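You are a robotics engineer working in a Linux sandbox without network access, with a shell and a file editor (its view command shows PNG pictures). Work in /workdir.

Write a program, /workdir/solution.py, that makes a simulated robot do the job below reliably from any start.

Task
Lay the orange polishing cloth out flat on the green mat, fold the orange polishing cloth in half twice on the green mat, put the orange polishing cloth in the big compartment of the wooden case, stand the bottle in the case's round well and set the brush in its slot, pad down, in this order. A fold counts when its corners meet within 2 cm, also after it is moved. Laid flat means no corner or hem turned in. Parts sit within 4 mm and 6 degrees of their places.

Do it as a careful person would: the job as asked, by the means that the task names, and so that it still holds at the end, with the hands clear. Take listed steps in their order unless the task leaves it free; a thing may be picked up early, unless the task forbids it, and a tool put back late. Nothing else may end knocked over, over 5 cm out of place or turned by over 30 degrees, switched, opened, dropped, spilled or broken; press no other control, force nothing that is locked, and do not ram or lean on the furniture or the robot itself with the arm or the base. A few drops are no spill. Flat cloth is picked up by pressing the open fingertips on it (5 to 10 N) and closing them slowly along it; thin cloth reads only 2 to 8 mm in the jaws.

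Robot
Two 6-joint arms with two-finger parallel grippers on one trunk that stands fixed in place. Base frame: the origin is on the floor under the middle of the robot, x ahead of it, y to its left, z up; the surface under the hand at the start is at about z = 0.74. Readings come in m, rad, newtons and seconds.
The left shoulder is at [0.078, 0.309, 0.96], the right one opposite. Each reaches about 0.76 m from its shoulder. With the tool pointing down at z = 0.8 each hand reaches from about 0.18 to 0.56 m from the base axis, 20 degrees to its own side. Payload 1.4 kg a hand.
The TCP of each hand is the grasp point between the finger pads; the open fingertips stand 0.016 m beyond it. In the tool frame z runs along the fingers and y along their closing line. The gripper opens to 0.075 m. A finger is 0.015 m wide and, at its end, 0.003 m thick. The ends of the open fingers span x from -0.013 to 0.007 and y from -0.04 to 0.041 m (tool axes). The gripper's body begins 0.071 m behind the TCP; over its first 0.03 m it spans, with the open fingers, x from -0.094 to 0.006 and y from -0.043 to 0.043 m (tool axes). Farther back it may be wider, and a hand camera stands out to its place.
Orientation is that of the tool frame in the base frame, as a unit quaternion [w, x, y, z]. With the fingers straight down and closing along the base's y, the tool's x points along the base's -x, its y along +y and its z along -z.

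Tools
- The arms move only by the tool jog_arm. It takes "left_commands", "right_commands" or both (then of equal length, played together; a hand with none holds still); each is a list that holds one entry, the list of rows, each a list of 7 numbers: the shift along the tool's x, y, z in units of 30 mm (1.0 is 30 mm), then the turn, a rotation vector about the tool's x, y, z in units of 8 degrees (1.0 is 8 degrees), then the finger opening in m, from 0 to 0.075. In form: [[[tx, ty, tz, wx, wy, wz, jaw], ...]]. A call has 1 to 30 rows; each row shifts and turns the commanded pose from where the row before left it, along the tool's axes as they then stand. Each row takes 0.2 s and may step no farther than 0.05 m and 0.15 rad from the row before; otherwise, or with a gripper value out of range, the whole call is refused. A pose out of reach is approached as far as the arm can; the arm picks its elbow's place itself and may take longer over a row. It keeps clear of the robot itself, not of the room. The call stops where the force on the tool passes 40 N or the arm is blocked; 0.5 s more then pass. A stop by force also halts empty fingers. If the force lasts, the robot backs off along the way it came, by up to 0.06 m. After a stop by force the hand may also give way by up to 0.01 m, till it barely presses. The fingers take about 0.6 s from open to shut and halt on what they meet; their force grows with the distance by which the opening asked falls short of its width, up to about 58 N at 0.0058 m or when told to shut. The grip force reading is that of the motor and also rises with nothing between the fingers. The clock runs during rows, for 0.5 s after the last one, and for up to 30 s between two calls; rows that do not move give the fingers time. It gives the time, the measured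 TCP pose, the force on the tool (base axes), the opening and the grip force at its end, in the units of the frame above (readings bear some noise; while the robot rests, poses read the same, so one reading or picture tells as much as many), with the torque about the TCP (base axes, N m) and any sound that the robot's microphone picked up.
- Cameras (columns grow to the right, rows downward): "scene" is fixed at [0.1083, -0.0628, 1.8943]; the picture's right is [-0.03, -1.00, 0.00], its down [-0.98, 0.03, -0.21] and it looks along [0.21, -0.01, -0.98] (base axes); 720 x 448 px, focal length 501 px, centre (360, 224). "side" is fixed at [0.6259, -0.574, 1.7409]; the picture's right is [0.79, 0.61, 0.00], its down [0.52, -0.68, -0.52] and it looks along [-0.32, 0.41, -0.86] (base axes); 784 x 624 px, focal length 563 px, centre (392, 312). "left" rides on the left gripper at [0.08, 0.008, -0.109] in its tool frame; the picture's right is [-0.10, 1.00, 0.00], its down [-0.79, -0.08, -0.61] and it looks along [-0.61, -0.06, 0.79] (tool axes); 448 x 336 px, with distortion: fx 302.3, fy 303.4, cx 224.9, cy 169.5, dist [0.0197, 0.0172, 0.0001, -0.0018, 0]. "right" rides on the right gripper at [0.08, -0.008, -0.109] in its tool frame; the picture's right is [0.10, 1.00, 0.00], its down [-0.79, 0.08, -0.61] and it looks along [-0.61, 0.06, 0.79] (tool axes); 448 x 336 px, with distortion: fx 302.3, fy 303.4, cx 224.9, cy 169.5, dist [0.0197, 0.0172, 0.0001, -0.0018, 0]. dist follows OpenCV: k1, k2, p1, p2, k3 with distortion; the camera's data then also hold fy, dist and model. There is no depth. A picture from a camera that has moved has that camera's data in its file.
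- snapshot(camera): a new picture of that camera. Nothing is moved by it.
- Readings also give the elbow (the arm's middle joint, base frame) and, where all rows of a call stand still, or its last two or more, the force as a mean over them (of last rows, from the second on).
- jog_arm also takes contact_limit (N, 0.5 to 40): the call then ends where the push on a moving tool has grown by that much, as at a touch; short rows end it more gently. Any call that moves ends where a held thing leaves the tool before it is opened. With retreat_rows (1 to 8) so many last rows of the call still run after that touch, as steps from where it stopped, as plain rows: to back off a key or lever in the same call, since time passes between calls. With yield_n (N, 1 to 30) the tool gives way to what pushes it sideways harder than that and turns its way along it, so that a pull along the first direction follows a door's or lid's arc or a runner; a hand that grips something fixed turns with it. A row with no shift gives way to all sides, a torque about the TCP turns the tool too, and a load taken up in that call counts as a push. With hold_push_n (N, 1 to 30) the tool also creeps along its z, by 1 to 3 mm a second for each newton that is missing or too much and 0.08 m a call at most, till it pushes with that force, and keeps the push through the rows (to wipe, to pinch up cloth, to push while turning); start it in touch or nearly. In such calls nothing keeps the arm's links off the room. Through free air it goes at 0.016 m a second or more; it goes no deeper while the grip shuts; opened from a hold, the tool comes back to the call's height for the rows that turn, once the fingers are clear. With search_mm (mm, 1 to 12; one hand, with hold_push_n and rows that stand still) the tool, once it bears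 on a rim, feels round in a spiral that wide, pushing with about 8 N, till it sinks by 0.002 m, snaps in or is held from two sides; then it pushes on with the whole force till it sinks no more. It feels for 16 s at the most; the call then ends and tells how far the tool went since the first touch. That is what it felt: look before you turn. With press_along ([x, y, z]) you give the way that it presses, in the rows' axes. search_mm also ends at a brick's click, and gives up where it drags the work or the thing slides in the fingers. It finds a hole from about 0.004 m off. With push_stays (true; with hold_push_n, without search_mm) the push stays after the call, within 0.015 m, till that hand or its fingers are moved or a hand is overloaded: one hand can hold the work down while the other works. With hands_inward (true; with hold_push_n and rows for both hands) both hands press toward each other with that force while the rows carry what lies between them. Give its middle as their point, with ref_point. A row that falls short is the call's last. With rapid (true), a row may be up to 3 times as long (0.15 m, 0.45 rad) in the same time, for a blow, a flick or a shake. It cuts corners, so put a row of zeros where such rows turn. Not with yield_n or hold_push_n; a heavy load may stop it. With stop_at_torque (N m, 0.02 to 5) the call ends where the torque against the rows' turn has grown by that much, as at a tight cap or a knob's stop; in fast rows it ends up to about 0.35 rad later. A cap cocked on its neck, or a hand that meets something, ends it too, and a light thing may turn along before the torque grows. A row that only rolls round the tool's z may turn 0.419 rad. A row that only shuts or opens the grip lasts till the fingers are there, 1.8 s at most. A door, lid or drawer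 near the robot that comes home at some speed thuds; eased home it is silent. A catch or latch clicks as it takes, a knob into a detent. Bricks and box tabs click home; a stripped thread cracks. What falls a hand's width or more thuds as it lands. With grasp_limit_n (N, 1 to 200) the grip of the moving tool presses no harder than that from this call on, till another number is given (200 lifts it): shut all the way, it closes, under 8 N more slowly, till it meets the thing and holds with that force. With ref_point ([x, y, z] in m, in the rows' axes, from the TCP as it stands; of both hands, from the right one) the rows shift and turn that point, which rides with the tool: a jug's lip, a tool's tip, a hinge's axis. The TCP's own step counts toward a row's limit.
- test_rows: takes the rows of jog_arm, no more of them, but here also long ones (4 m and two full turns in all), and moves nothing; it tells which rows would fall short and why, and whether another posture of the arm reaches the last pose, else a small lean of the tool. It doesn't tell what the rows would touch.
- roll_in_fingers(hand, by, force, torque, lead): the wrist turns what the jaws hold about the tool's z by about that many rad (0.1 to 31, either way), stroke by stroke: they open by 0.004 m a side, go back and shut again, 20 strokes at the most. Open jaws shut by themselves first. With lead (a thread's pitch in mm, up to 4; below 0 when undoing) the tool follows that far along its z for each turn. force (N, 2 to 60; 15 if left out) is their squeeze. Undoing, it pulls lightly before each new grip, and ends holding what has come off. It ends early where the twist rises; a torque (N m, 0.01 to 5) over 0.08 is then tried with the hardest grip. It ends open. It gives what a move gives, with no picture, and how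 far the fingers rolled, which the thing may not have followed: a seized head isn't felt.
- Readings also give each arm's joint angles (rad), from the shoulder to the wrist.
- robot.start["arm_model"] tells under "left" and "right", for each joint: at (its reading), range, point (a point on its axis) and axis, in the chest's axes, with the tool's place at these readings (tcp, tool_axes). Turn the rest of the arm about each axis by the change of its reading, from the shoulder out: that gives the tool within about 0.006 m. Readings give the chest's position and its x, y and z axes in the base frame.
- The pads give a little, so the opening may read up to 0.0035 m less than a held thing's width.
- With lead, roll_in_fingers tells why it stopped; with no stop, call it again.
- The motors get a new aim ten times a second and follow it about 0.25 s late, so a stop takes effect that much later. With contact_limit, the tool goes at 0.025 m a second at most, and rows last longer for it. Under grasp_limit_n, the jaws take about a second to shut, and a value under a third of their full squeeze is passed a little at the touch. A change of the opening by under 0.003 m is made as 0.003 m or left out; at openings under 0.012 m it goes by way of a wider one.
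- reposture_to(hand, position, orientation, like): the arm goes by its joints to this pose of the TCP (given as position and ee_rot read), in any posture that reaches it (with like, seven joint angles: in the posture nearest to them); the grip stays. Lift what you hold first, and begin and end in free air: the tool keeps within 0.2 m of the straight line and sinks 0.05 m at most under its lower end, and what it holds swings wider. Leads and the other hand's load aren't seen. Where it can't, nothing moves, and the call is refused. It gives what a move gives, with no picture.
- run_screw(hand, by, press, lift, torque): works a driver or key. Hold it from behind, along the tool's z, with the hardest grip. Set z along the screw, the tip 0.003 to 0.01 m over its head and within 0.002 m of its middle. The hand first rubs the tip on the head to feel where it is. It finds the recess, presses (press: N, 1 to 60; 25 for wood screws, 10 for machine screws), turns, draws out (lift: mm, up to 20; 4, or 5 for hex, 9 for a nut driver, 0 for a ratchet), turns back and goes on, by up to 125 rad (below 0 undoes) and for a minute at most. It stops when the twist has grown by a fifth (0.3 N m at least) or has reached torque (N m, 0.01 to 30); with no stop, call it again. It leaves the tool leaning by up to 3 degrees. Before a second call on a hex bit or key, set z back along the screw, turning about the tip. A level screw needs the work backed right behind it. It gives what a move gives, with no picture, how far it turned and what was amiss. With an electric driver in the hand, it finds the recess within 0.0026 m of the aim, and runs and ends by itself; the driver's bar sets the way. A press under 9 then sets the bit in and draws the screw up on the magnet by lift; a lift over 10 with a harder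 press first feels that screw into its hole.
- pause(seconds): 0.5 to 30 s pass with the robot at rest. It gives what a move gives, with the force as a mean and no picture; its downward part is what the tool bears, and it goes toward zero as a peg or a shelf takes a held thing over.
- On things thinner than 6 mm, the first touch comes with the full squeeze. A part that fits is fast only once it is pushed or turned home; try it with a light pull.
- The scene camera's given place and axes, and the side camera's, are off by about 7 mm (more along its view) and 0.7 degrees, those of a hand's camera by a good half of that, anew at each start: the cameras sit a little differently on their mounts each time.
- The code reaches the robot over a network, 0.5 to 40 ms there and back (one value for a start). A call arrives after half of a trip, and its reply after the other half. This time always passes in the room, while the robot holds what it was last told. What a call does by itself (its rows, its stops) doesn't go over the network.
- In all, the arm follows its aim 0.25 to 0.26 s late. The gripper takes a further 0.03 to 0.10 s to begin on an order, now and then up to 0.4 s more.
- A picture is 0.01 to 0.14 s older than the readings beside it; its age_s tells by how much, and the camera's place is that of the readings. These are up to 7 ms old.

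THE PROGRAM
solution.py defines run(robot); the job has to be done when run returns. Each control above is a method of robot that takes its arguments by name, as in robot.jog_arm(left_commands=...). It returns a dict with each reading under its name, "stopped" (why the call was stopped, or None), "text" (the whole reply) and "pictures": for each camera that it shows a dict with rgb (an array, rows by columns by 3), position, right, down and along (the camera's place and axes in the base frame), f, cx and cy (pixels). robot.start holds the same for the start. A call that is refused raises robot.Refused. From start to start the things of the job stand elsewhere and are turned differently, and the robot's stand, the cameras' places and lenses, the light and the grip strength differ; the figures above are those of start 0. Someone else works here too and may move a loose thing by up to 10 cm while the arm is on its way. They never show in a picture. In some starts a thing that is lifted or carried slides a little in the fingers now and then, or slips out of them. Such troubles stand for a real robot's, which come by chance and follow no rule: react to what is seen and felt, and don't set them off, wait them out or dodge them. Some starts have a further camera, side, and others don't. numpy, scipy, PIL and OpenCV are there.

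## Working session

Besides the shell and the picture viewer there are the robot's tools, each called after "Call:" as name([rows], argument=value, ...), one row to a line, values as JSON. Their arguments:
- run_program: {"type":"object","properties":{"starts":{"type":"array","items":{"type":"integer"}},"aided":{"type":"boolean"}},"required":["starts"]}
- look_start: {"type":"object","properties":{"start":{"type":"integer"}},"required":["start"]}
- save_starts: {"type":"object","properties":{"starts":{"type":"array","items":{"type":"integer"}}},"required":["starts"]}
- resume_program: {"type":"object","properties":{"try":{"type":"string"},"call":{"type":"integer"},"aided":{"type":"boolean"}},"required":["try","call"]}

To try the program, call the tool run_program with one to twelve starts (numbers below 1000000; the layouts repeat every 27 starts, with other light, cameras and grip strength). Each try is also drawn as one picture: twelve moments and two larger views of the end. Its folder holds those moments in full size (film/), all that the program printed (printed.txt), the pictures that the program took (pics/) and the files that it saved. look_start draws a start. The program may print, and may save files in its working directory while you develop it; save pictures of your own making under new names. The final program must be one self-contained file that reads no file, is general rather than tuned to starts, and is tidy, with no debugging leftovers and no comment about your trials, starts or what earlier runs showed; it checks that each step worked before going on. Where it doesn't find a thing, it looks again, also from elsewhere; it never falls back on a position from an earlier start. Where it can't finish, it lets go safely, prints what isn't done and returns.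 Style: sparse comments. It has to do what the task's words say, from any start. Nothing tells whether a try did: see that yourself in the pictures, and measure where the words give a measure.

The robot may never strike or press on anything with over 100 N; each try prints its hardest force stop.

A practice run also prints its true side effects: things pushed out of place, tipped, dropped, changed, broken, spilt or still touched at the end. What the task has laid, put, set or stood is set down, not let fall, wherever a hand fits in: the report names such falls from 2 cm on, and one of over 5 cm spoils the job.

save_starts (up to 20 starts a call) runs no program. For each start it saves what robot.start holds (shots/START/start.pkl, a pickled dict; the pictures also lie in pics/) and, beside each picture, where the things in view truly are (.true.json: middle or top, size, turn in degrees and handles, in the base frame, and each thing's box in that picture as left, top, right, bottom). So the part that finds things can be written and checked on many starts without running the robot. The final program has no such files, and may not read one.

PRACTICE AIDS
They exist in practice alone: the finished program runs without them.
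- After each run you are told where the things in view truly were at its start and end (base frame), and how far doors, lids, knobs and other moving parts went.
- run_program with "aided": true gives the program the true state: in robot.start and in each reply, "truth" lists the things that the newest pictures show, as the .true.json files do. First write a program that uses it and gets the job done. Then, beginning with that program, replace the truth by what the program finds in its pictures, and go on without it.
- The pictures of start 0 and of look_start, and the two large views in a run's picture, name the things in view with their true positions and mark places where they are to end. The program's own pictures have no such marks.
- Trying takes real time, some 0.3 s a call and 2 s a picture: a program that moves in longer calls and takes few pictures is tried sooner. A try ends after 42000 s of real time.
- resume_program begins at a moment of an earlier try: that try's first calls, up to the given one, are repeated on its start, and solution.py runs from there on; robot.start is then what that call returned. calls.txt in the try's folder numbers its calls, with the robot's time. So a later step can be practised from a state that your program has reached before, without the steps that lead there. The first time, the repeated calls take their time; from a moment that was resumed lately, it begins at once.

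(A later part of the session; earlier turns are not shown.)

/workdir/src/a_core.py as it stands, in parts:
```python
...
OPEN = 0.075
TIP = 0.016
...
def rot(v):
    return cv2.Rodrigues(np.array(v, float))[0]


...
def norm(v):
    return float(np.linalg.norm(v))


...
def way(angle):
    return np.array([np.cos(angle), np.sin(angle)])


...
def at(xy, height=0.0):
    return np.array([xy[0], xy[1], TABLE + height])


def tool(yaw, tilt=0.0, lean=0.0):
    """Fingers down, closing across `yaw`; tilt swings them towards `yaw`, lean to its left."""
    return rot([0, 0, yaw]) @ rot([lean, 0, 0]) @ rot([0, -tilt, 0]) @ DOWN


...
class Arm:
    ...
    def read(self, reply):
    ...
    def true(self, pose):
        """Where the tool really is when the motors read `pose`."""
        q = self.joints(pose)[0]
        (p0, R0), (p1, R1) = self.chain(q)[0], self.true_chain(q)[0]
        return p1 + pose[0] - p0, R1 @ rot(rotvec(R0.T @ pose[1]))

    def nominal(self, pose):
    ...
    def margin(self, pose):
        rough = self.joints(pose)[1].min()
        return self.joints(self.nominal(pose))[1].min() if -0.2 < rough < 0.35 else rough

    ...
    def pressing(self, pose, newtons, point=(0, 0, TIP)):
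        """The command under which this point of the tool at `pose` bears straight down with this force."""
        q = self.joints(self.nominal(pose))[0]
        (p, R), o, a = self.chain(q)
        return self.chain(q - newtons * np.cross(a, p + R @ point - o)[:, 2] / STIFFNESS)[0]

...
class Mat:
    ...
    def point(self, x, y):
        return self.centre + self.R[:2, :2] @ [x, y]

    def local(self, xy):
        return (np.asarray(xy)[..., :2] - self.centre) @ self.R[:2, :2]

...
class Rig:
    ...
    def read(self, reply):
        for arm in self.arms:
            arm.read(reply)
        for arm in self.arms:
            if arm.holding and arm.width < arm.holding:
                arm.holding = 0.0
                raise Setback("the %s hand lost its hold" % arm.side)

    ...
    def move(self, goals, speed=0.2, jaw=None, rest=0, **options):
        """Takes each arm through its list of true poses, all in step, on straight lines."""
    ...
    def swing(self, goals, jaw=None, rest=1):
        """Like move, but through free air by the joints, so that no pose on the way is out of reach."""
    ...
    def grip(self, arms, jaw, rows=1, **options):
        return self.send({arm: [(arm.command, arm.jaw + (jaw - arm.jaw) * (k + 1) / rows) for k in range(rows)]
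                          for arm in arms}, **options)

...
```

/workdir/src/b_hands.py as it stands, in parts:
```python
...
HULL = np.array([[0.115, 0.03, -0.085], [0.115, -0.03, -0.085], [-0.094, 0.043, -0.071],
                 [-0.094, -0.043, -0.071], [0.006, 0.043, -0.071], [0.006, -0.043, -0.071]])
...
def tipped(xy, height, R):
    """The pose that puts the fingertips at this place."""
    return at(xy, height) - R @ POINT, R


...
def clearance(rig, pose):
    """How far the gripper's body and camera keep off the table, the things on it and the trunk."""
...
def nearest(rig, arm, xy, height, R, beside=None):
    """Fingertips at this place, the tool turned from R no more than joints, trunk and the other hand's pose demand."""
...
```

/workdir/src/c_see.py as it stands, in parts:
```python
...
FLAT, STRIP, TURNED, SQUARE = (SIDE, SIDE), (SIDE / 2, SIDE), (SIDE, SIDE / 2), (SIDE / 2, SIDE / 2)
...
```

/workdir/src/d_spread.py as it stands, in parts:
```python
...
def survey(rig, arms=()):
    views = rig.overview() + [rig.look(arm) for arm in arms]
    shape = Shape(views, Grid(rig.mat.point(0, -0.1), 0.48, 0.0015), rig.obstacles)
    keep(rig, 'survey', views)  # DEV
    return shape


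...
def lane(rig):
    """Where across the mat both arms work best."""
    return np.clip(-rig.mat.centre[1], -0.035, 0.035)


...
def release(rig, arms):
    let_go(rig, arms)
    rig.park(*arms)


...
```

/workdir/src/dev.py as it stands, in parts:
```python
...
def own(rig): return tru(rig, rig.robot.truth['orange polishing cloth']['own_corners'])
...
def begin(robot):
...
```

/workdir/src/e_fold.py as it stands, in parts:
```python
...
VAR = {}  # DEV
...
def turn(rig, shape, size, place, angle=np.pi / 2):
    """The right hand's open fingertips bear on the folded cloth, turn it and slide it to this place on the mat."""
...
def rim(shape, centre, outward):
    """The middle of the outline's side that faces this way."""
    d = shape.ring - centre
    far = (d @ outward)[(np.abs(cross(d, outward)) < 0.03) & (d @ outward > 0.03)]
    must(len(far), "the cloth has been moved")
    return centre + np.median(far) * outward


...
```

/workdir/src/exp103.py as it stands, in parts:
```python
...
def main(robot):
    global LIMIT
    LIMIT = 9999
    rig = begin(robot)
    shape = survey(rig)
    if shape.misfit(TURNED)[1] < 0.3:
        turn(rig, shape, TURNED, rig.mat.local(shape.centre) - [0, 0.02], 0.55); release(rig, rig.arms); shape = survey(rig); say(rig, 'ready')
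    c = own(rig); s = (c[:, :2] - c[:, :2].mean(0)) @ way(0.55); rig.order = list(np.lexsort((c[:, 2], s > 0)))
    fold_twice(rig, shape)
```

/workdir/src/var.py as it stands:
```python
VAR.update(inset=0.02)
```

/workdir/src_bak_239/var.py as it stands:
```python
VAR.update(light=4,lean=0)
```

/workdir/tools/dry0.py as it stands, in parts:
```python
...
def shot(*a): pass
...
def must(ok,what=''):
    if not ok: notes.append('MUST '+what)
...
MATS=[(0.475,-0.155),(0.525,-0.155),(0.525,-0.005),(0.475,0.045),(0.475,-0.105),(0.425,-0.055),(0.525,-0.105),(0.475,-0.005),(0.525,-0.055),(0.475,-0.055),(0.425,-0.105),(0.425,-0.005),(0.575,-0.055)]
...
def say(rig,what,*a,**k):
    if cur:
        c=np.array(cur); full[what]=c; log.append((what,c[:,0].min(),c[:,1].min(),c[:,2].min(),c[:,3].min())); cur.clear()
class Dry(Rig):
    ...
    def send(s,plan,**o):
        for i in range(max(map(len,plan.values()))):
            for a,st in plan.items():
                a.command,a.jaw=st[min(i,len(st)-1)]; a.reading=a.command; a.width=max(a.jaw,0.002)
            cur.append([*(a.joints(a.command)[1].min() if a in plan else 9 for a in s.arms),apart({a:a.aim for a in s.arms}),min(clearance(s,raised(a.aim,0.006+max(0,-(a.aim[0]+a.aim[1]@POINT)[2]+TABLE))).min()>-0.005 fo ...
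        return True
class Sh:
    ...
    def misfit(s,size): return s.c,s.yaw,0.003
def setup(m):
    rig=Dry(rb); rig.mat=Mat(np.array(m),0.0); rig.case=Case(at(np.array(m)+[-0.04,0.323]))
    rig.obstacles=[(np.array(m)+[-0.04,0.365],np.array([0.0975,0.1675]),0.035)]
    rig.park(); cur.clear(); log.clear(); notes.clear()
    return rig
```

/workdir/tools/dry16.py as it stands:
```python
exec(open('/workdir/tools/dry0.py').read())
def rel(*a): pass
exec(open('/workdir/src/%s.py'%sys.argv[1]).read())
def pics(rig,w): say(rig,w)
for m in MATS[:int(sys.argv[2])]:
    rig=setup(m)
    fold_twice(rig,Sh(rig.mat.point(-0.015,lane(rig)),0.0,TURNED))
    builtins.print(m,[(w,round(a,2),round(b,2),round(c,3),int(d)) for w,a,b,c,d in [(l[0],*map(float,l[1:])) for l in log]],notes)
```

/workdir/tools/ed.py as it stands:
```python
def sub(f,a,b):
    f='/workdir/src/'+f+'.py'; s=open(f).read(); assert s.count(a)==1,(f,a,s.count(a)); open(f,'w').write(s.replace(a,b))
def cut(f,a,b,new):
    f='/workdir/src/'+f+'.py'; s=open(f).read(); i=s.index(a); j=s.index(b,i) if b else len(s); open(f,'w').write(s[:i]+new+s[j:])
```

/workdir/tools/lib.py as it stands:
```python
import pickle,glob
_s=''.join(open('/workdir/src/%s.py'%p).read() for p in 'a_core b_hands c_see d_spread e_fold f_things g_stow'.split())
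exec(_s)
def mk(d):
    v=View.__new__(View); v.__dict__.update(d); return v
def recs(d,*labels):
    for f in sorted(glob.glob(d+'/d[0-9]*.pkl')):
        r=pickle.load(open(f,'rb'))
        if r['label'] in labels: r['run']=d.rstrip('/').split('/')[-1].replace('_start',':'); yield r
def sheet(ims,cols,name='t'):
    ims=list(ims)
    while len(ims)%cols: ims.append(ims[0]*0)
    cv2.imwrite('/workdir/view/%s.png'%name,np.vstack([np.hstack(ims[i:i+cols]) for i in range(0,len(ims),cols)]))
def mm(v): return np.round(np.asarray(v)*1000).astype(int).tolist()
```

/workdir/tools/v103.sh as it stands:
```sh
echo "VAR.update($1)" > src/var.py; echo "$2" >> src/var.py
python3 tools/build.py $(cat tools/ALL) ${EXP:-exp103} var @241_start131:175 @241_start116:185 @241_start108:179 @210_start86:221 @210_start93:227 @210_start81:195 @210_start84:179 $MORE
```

```bash
cd /workdir; cut -c1-200 runs/243_start131/log.txt; G=1 python3 tools/fp.py f 4 400 243_start131
```

```text
  [186] turned 252/252 [[5,3,4],[220,123,-3],[220,120,-3]] b [-117, -97, 4]
[191 290s] ready open 0.52 top 9 [[103,27,1],[-111,-95,8],[-116,-98,4],[103,24,1]] w [250, 250]
  r 107 128 half 64 61 yaw 0.512314737029801
  [195] under  256/256 [[5,-1,4],[256,-11,-3],[255,-13,-3]] b [-119, -98, 4]
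  [199] shut   254/254 [[4,0,3],[254,-10,-3],[253,-12,-3]] b [-118, -98, 4]
  [202] up     254/254 [[4,0,3],[254,-10,-3],[253,-12,-3]] b [-118, -98, 4]
  [205] over   254/254 [[4,0,3],[254,-10,-3],[253,-12,-3]] b [-118, -98, 4]
  [208] down   254/254 [[4,0,3],[254,-10,-3],[253,-12,-3]] b [-118, -98, 4]
  [214] out    254/254 [[5,-1,1],[254,-9,0],[253,-11,0]] b [-118, -99, 1]
  [217] free2  254/254 [[5,1,2],[254,-9,-3],[253,-11,-3]] b [-118, -99, 4]
```

View /workdir/view/t.png

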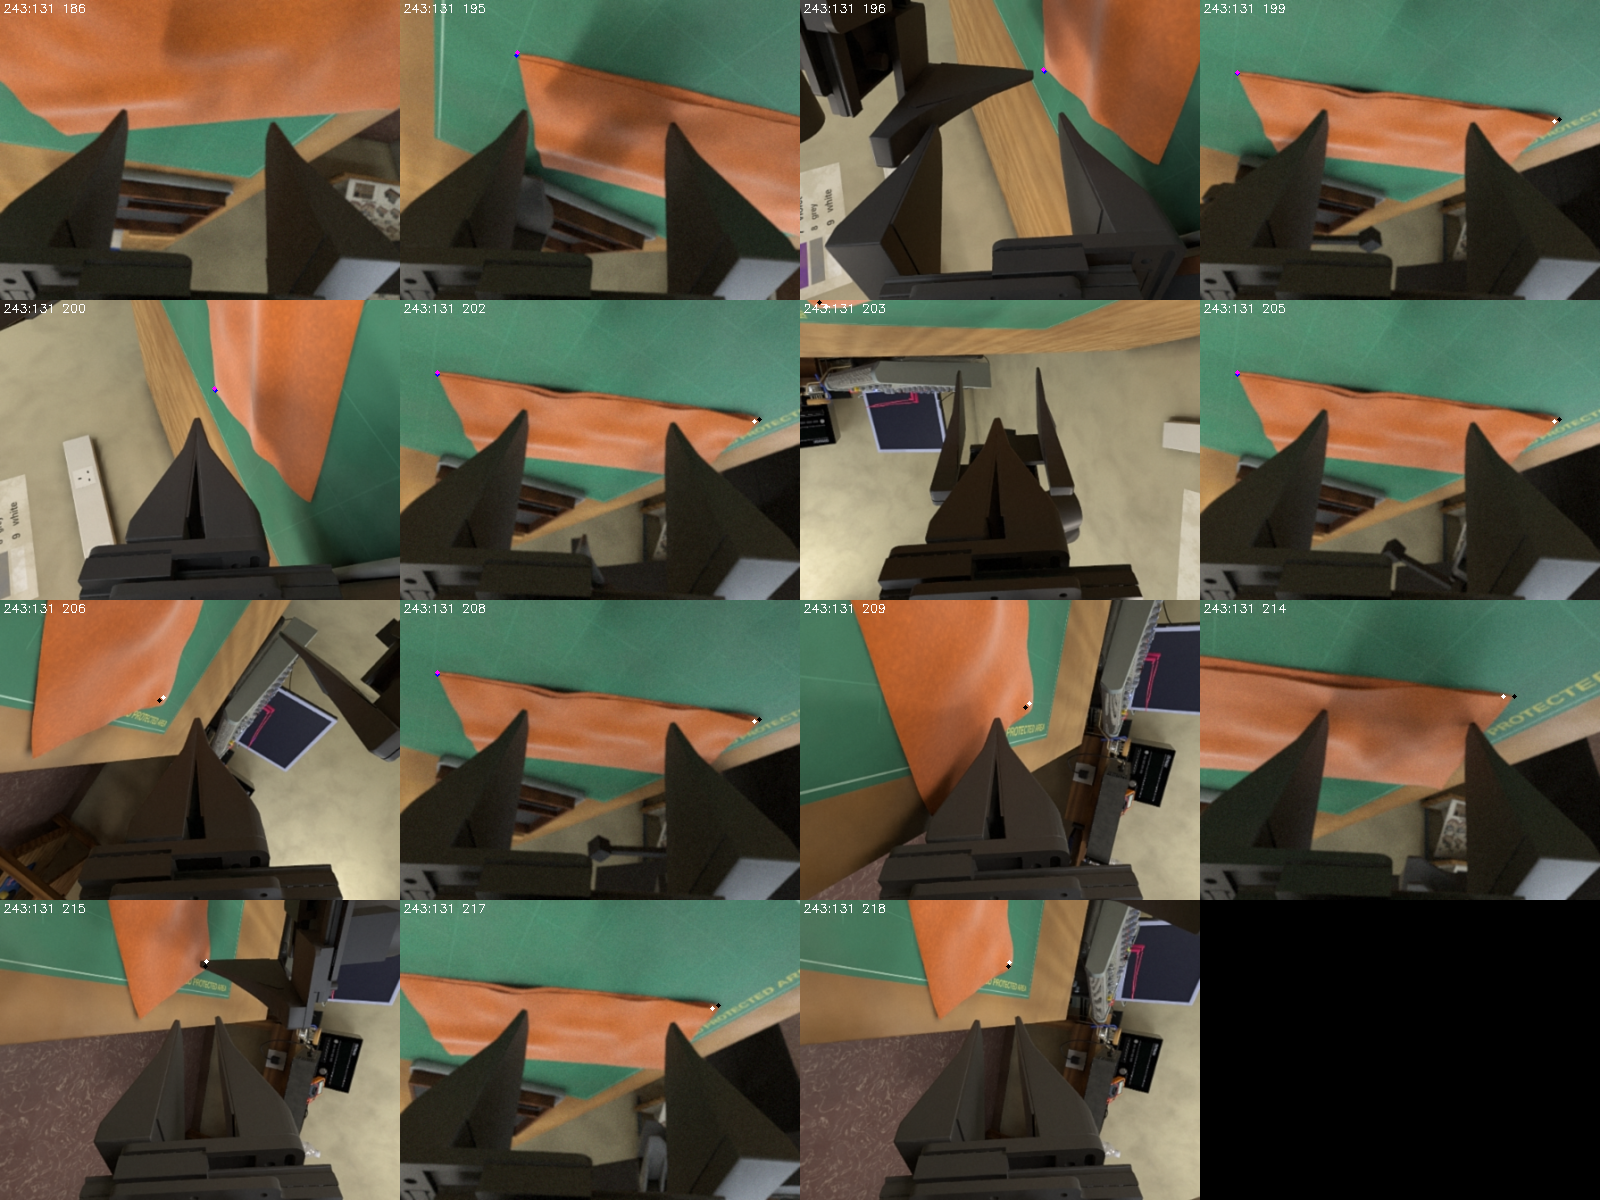

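```bash
cd /workdir; python3 - <<'E'
exec(open('tools/ed.py').read())
sub('exp103',"rig.mat.local(shape.centre) - [0, 0.02], 0.55)","(-0.02, -0.065), 0.55)")
E
sh tools/v103.sh "inset=0.018, lean=1.12"
```

```text
TWICE fold_twice
```

Call:
resume_program(try="241_start131", call=175, aided=true)

```text
start 131: the program ran to its end; ended at 321 s after 43 calls; force stops 0; side effects: none; picture: runs/244_start131/film.png
truly, at the start (base frame, m): orange polishing cloth middle [0.549, -0.384, 0.758], its own corners [[0.539, -0.275, 0.741], [0.559, -0.36, 0.741], [0.628, -0.461, 0.741], [0.475, -0.386, 0.741]], 28% lying open; green mat top [0.525, -0.105, 0.74], turned -90.0 degrees; big compartment of the wooden case top [0.485, 0.248, 0.75], turned -90.0 degrees; cleaner bottle middle [0.525, 0.476, 0.789], turned 106.0 degrees; record brush middle [0.449, 0.382, 0.76], turned -81.0 degrees; cleaning job tray middle [0.485, 0.26, 0.747], turned -90.0 degrees; wooden case middle [0.485, 0.218, 0.758], turned -90.0 degrees
truly, at the end (base frame, m): orange polishing cloth middle [0.471, -0.205, 0.746], its own corners [[0.43, -0.283, 0.752], [0.429, -0.275, 0.742], [0.425, -0.277, 0.741], [0.562, -0.253, 0.741]], 32% lying open; green mat top [0.525, -0.105, 0.74], turned -90.0 degrees; big compartment of the wooden case top [0.485, 0.248, 0.75], turned -90.0 degrees; cleaner bottle middle [0.525, 0.476, 0.789], turned 106.0 degrees; record brush middle [0.449, 0.382, 0.76], turned -81.0 degrees; wooden case middle [0.485, 0.218, 0.758], turned -90.0 degrees; cleaning job tray middle [0.485, 0.26, 0.747], turned -90.0 degrees
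truly, parts that move: channel one fader slides from 0 (shut) to 70 (open) mm: 0 at the start, 0 to 0 on the way, 0 at the end
```

```bash
cd /workdir; cut -c1-200 runs/244_start131/log.txt; G=1 python3 tools/fp.py f 4 400 244_start131
```

```text
  [186] turned 256/256 [[5,4,4],[215,139,-3],[215,137,-3]] b [-94, -181, 4]
[191 290s] ready open 0.53 top 10 [[121,-41,1],[-88,-178,8],[-93,-182,4],[121,-43,1]] w [250, 250]
  r 109 126 half 63 62 yaw 0.5813396810969969
  [195] under  256/256 [[5,0,3],[256,-7,-3],[254,-10,-3]] b [-96, -179, 4]
  [199] shut   256/256 [[5,0,2],[256,-19,-2],[253,-19,-2]] b [-98, -175, 4]
  [202] up     232/232 [[5,0,1],[142,-9,73],[229,36,7]] b [-97, -175, 5]
  [205] over   137/137 [[5,2,4],[11,-6,27],[129,-47,-3]] b [-97, -175, 4]
  [208] down   138/138 [[5,-1,0],[1,-4,14],[129,-49,-1]] b [-98, -175, 2]
  [214] out    139/139 [[4,0,1],[1,-8,11],[129,-53,0]] b [-100, -172, 1]
  [217] free2  139/139 [[4,0,1],[1,-8,11],[128,-54,0]] b [-100, -172, 1]
```

View /workdir/view/t.png

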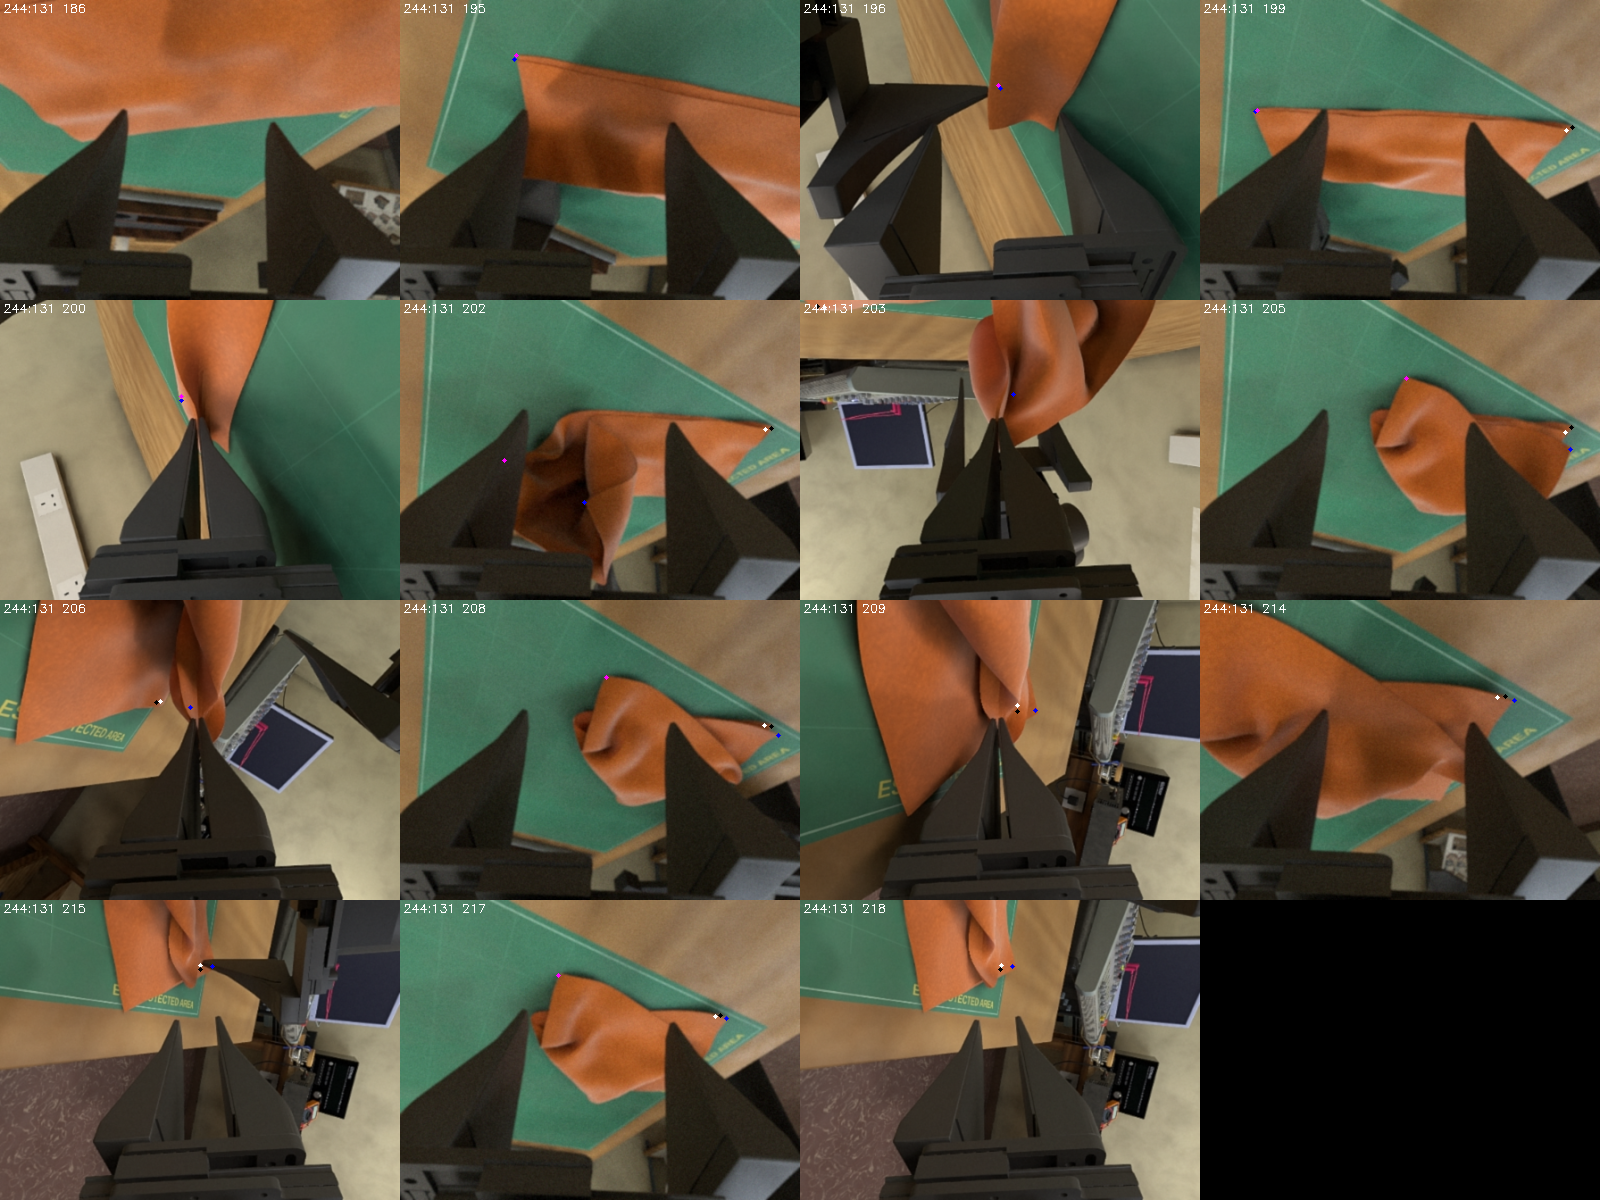

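```bash
cd /workdir; cat > tools/dry15.py <<'E'
exec(open('/workdir/tools/dry0.py').read())
P=builtins.print
for mc in [MATS[i] for i in (5,10,11,0,3,1,2,12)]:
    rig=setup(mc); rig.edge=-0.185
    P(mc)
    for toe in {425:(-0.7,-0.5),475:(-0.3,-0.15),525:(0.1,0.25),575:(0.3,0.45)}[round(mc[0]*1000)]:
        s='  toe %5.2f '%(toe)
        for arm in rig.arms:
            for x,h,phi in ((-0.203,-0.003,0),(-0.21,0.2,0),(-0.06,0.16,0.3),(0.03,0.1,0.0),(0.03,0.1,0.6),(-0.12,0.012,0)):
                R=rot([0,-phi,0])@tool(arm.sign*toe,0,-arm.sign*1.05)
                pose=tipped(rig.mat.point(x,arm.sign*0.043),h,R)
                s+='%5.2f '%arm.margin(pose)
                if h<0: hull=pose[0]+HULL@R.T; s+='(x%d c%d) '%(1000*hull[:,0].min(),1000*clearance(rig,pose)[0])
            s+=' | '
        P(s)
E
python3 tools/dry15.py
```

```text
(0.425, -0.055)
  toe -0.70  0.49 (x184 c-5)  0.48  0.29 -0.73  0.18  0.49  |  0.58 (x184 c-5)  0.12  0.11 -0.54  0.35  0.33  | 
  toe -0.50  0.50 (x160 c-5)  0.50  0.62 -0.31  0.51  0.49  |  0.52 (x160 c-5)  0.35  0.40 -0.38  0.61  0.54  | 
(0.425, -0.105)
  toe -0.70  0.49 (x184 c-5)  0.49  0.18 -0.87  0.04  0.38  |  0.60 (x184 c-5) -0.01  0.01 -0.60  0.31  0.24  | 
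  toe -0.50  0.53 (x160 c-5)  0.53  0.55 -0.40  0.39  0.49  |  0.59 (x160 c-5)  0.14  0.24 -0.48  0.57  0.48  | 
(0.425, -0.005)
  toe -0.70  0.51 (x184 c-5)  0.32  0.22 -0.63  0.28  0.45  |  0.52 (x184 c-5)  0.28  0.20 -0.61  0.30  0.43  | 
  toe -0.50  0.49 (x160 c-5)  0.49  0.58 -0.26  0.58  0.50  |  0.49 (x160 c-5)  0.49  0.55 -0.26  0.59  0.50  | 
(0.475, -0.155)
  toe -0.30  0.63 (x188 c-5)  0.64  0.45 -0.46  0.24  0.57  |  0.62 (x188 c-5)  0.06  0.19 -0.41  0.42  0.41  | 
  toe -0.15  0.74 (x174 c-5)  0.74  0.70 -0.12  0.48  0.65  |  0.57 (x174 c-5)  0.19  0.43 -0.26  0.48  0.55  | 
(0.475, 0.045)
  toe -0.30  0.49 (x188 c-5)  0.49  0.55 -0.28  0.56  0.50  |  0.52 (x188 c-5)  0.52  0.60 -0.29  0.51  0.49  | 
  toe -0.15  0.49 (x174 c-5)  0.49  0.53  0.04  0.56  0.49  |  0.58 (x174 c-5)  0.59  0.62  0.06  0.68  0.54  | 
(0.525, -0.155)
  toe  0.10  0.77 (x202 c-5)  0.90  0.78 -0.03  0.50  0.80  |  0.49 (x202 c-5)  0.49  0.44 -0.03  0.41  0.49  | 
  toe  0.25  0.60 (x190 c-5)  0.80  0.95  0.21  0.66  0.89  |  0.49 (x190 c-5)  0.49  0.45  0.30  0.43  0.49  | 
(0.525, -0.005)
  toe  0.10  0.63 (x202 c-5)  0.63  0.63  0.20  0.65  0.59  |  0.61 (x202 c-5)  0.61  0.62  0.20  0.64  0.57  | 
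  toe  0.25  0.58 (x190 c-5)  0.64  0.72  0.48  0.72  0.68  |  0.58 (x190 c-5)  0.64  0.70  0.49  0.70  0.66  | 
(0.575, -0.055)
  toe  0.30  0.67 (x236 c-5)  0.85  0.82  0.13  0.64  0.78  |  0.62 (x236 c-5)  0.62  0.62  0.19  0.62  0.61  | 
  toe  0.45  0.48 (x228 c-5)  0.74  0.94  0.36  0.75  0.83  |  0.60 (x228 c-5)  0.66  0.72  0.45  0.72  0.71  | 
```

```bash
cd /workdir; cat > src/exp104.py <<'E'
VAR.update(lean=1.2, bite=0.024, gap=0.07, rise=0.042, margin=0.009, out=0.0, top=0.085, mid=1.2, end=1.05, past=0.0, low=0.012, push=8)
def pics(rig, what):
    rel(rig, what, VAR['yaw']); shot(rig, rig.left, 'f')
def fold_twice(rig, shape):
    helper, arm = rig.arms
    centre, yaw, _ = shape.misfit(TURNED); VAR['yaw'] = yaw
    ahead, left = way(yaw), way(yaw + np.pi / 2)
    near, far, hem = (rim(shape, centre, d) for d in (-ahead, ahead, -left))
    half, length, middle = (centre - hem) @ left, norm(far - near) / 2, (near + far) / 2
    gap = VAR['gap']; r = length - VAR['margin'] - gap / 2
    def arching(height, out=VAR['out'], s=-r):
        return nearest(rig, helper, middle + s * ahead + out * left, height, tool(yaw - np.pi / 2, 0.47))
    def held(s, out, height, roll=np.pi, lean=VAR['lean'], width=0.0, push=0):
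        R = tool(yaw, 0, lean) @ rot([0, 0, -roll])
        toe = np.array([-0.003, -np.cos(roll) * (width / 2 + 0.003), TIP])
        pose = at(middle + s * ahead - (half + out) * left, height) - R @ toe, R
        return (arm.pressing(pose, push, toe) if push else arm.nominal(pose)), width
    must(rig.swing({helper: arching(0.06), arm: arm.true(held(-r, 0.04, 0.05, width=0.07)[0])}, jaw=gap))
    arm.jaw = 0.07
    must(rig.move({helper: [arching(h) for h in (0.03, 0.008)], arm: [arm.true(held(-r, 0.015, h, width=0.07)[0]) for h in (0.03, 0.008)]}, speed=0.1))
    rig.send({helper: [(helper.pressing(arching(0), f), j) for f, j in [(f, gap) for f in np.linspace(0, VAR['push'], 4)] + [(VAR['push'], j) for j in np.linspace(gap, VAR['rise'], 7)]]})
    pics(rig, 'arch')
    rig.send({arm: [held(-r, out, 0, width=0.07, push=1.0) for out in np.r_[0.015, 0.015, np.linspace(0.015, -VAR['bite'], 6), -VAR['bite']]]})
    pics(rig, 'under')
    rig.send({arm: [held(-r, -VAR['bite'], 0.002 + 0.25 * (0.07 - w), width=w) for w in (0.055, 0.04, 0.025, 0.01, 0, 0, 0)]})
    rig.move({helper: [arching(0.01), arching(0.04), arching(0.07, 0.14, 0)]}, speed=0.12)
    rig.grip([helper], OPEN)
    pics(rig, 'shut')
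    def arc(a, b):
        steps = [held(-r * np.cos(t) + VAR['past'] * t / np.pi, -VAR['bite'], VAR['top'] * np.sin(t) + 0.02 + (VAR['low'] - 0.02) * t / np.pi, np.pi - t, np.interp(t, (0, 1.2, 1.9, np.pi), (VAR['lean'], VAR['mid'], VAR['mid'], VAR['end']))) for t in np.arange(a, b + 1) * np.pi / 24]
        must(rig.send({arm: steps + steps[-1:]}))
    arc(1, 12); pics(rig, 'up')
    arc(13, 20); pics(rig, 'over')
    arc(21, 24); pics(rig, 'down')
    rig.send({arm: [held(r + VAR['past'], out - VAR['bite'], h, 0, VAR['end'], w) for out, h, w in ((0, 0.008, 0.01), (0, 0.006, 0.02), (0, 0.006, 0.02), (0.012, 0.006, 0.02), (0.025, 0.006, 0.02), (0.04, 0.008, 0.02), (0.05, 0.03, 0.02), (0.06, 0.06, 0.04))]})
    pics(rig, 'free2')
def main(robot):
    global LIMIT
    LIMIT = 9999
    rig = begin(robot)
    shape = survey(rig)
    if shape.misfit(TURNED)[1] > -0.3:
        turn(rig, shape, TURNED, (np.interp(rig.mat.centre[0], (0.425, 0.525), (0.015, -0.015)), lane(rig)), -0.5); release(rig, rig.arms); shape = survey(rig); say(rig, 'ready')
    c = own(rig); s = (c[:, :2] - c[:, :2].mean(0)) @ way(-0.5); rig.order = list(np.lexsort((c[:, 2], s < 0)))
    fold_twice(rig, shape)
E
sed -i 's/fold_twice(rig,Sh(.*/fold_twice(rig,Sh(rig.mat.point(np.interp(m[0],(0.425,0.525),(0.015,-0.015)),lane(rig)),float(sys.argv[3]),TURNED))/' tools/dry16.py; python3 tools/dry16.py exp104 13 -0.5 | sed -e 's/9.0, //g; s/[(),]//g' | tr -d "'"; EXP=exp104 sh tools/v103.sh ""
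```

```text
0.475 -0.155 [arch 0.25 -0.11 0.045 1 under -0.12 0.015 1 shut 0.12 -0.16 0.014 1 up -0.09 0.159 1 over 0.55 0.162 1 down 0.57 0.198 1 free2 0.54 0.205 1] []
0.525 -0.155 [arch 0.12 0.02 0.043 1 under 0.04 0.013 1 shut 0.12 0.04 0.012 1 up 0.11 0.157 1 over 0.55 0.162 1 down 0.57 0.2 1 free2 0.55 0.206 1] []
0.525 -0.005 [arch 0.32 0.08 0.043 1 under 0.07 0.018 1 shut 0.12 0.1 0.014 1 up 0.16 0.153 1 over 0.76 0.156 1 down 0.76 0.193 1 free2 0.7 0.202 1] []
0.475 0.045 [arch 0.32 -0.04 0.047 1 under -0.05 0.022 1 shut 0.12 -0.01 0.018 1 up 0.05 0.157 1 over 0.78 0.158 1 down 0.78 0.191 1 free2 0.72 0.201 1] []
0.475 -0.105 [arch 0.32 -0.17 0.045 1 under -0.18 0.017 1 shut 0.12 -0.16 0.015 1 up -0.09 0.157 1 over 0.64 0.159 1 down 0.65 0.195 1 free2 0.6 0.203 1] []
0.425 -0.055 [arch 0.33 -0.29 0.046 0 under -0.29 0.021 1 shut 0.16 -0.23 0.017 1 up -0.16 0.16 1 over 0.61 0.16 1 down 0.74 0.191 1 free2 0.67 0.201 1] []
0.525 -0.105 [arch 0.26 0.03 0.043 1 under 0.02 0.016 1 shut 0.12 0.01 0.013 1 up 0.08 0.155 1 over 0.64 0.158 1 down 0.64 0.197 1 free2 0.6 0.204 1] []
0.475 -0.005 [arch 0.32 -0.07 0.045 1 under -0.07 0.02 1 shut 0.12 -0.03 0.016 1 up 0.03 0.157 1 over 0.77 0.158 1 down 0.77 0.192 1 free2 0.71 0.201 1] []
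0.525 -0.055 [arch 0.32 0.05 0.043 1 under 0.04 0.017 1 shut 0.12 0.06 0.014 1 up 0.12 0.153 1 over 0.72 0.156 1 down 0.72 0.194 1 free2 0.67 0.203 1] []
0.475 -0.055 [arch 0.32 -0.11 0.045 1 under -0.12 0.019 1 shut 0.12 -0.08 0.016 1 up -0.01 0.157 1 over 0.73 0.158 1 down 0.73 0.192 1 free2 0.67 0.202 1] []
0.425 -0.105 [arch 0.32 -0.41 0.046 0 under -0.42 0.019 1 shut 0.12 -0.36 0.017 1 up -0.29 0.159 1 over 0.57 0.16 1 down 0.65 0.192 1 free2 0.59 0.201 1] []
0.425 -0.005 [arch 0.33 -0.22 0.046 0 under -0.23 0.021 1 shut 0.2 -0.17 0.018 1 up -0.1 0.16 1 over 0.63 0.16 1 down 0.78 0.191 1 free2 0.71 0.201 1] []
0.575 -0.055 [arch 0.12 0.21 0.042 1 under 0.24 0.015 1 shut 0.12 0.26 0.011 1 up 0.31 0.147 1 over 0.63 0.153 1 down 0.47 0.195 1 free2 0.46 0.203 1] []
TWICE fold_twice
```

```bash
cd /workdir; sed -i 's/lane(rig)), -0.5)/lane(rig)), -0.68)/' src/exp104.py; python3 tools/dry16.py exp104 7 -0.68 | sed -e 's/9.0, //g; s/[(),]//g' | tr -d "'" | tail -3; EXP=exp104 sh tools/v103.sh ""
```

```text
0.475 -0.105 [arch 0.31 -0.28 0.042 0 under -0.28 0.016 1 shut 0.12 -0.21 0.013 1 up -0.15 0.149 1 over 0.58 0.153 1 down 0.78 0.193 1 free2 0.71 0.202 1] []
0.425 -0.055 [arch 0.32 -0.24 0.044 0 under -0.24 0.019 0 shut 0.12 -0.17 0.016 0 up -0.11 0.155 0 over 0.5 0.156 1 down 0.7 0.191 1 free2 0.67 0.201 1] []
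0.525 -0.105 [arch 0.15 -0.11 0.041 1 under -0.11 0.014 1 shut 0.12 -0.07 0.011 1 up -0.0 0.144 1 over 0.73 0.15 1 down 0.78 0.192 1 free2 0.72 0.202 1] []
TWICE fold_twice
```

Call:
resume_program(try="241_start131", call=175, aided=true)

```text
start 131: the program ran to its end; ended at 300 s after 24 calls; force stops 0; side effects: none; picture: runs/245_start131/film.png
truly, at the start (base frame, m): orange polishing cloth middle [0.549, -0.384, 0.758], its own corners [[0.539, -0.275, 0.741], [0.559, -0.36, 0.741], [0.628, -0.461, 0.741], [0.475, -0.386, 0.741]], 28% lying open; green mat top [0.525, -0.105, 0.74], turned -90.0 degrees; big compartment of the wooden case top [0.485, 0.248, 0.75], turned -90.0 degrees; cleaner bottle middle [0.525, 0.476, 0.789], turned 106.0 degrees; record brush middle [0.449, 0.382, 0.76], turned -81.0 degrees; cleaning job tray middle [0.485, 0.26, 0.747], turned -90.0 degrees; wooden case middle [0.485, 0.218, 0.758], turned -90.0 degrees
truly, at the end (base frame, m): orange polishing cloth middle [0.5, -0.08, 0.742], its own corners [[0.613, -0.159, 0.741], [0.37, -0.115, 0.75], [0.364, -0.115, 0.743], [0.612, -0.161, 0.741]], 51% lying open; green mat top [0.525, -0.105, 0.74], turned -90.0 degrees; big compartment of the wooden case top [0.485, 0.248, 0.75], turned -90.0 degrees; cleaner bottle middle [0.525, 0.476, 0.789], turned 106.0 degrees; record brush middle [0.449, 0.382, 0.76], turned -81.0 degrees; wooden case middle [0.485, 0.218, 0.758], turned -90.0 degrees; cleaning job tray middle [0.485, 0.26, 0.747], turned -90.0 degrees
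truly, parts that move: channel one fader slides from 0 (shut) to 70 (open) mm: 0 at the start, 0 to 0 on the way, 0 at the end
```

```bash
cd /workdir; cut -c1-200 runs/245_start131/log.txt; G=1 python3 tools/fp.py f 4 400 245_start131
```

```text
  [186] turned 253/253 [[6,0,7],[249,-44,-2],[248,-46,-2]] b [-161, -10, 3]
[191 289s] ready open 0.51 top 10 [[88,-53,1],[-155,-11,10],[-161,-11,3],[87,-55,1]] w [250, 250]
   ! 193 right hand out of reach, approached as far as the arm can: row 2 (row 2: joint 6 at its end (1 is at the shoulder); short by 0.003 m and 0.087 rad)
   ! 194 right hand out of reach, approached as far as the arm can: row 1 (row 1: joint 6 at its end (1 is at the shoulder); short by 0.001 m and 0.052 rad)
   ! 195 right hand out of reach, approached as far as the arm can: row 1 (row 1: joint 6 at its end (1 is at the shoulder); short by 0.003 m and 0.122 rad)
   ! 196 right hand out of reach, approached as far as the arm can: row 1 (row 1: joint 6 at its end (1 is at the shoulder); short by 0.002 m and 0.087 rad)
   ! 197 right hand out of reach, approached as far as the arm can: row 1 (row 1: joint 6 at its end (1 is at the shoulder); short by 0.002 m and 0.087 rad)
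   ! 198 right hand out of reach, approached as far as the arm can: row 1 (row 1: joint 6 at its end (1 is at the shoulder); short by 0.002 m and 0.07 rad)
   ! 199 right hand out of reach, approached as far as the arm can: row 1 (row 1: joint 6 at its end (1 is at the shoulder); short by 0.001 m and 0.07 rad)
EXC <run_path>.Setback: a move was cut short [('main', 2426)]
```

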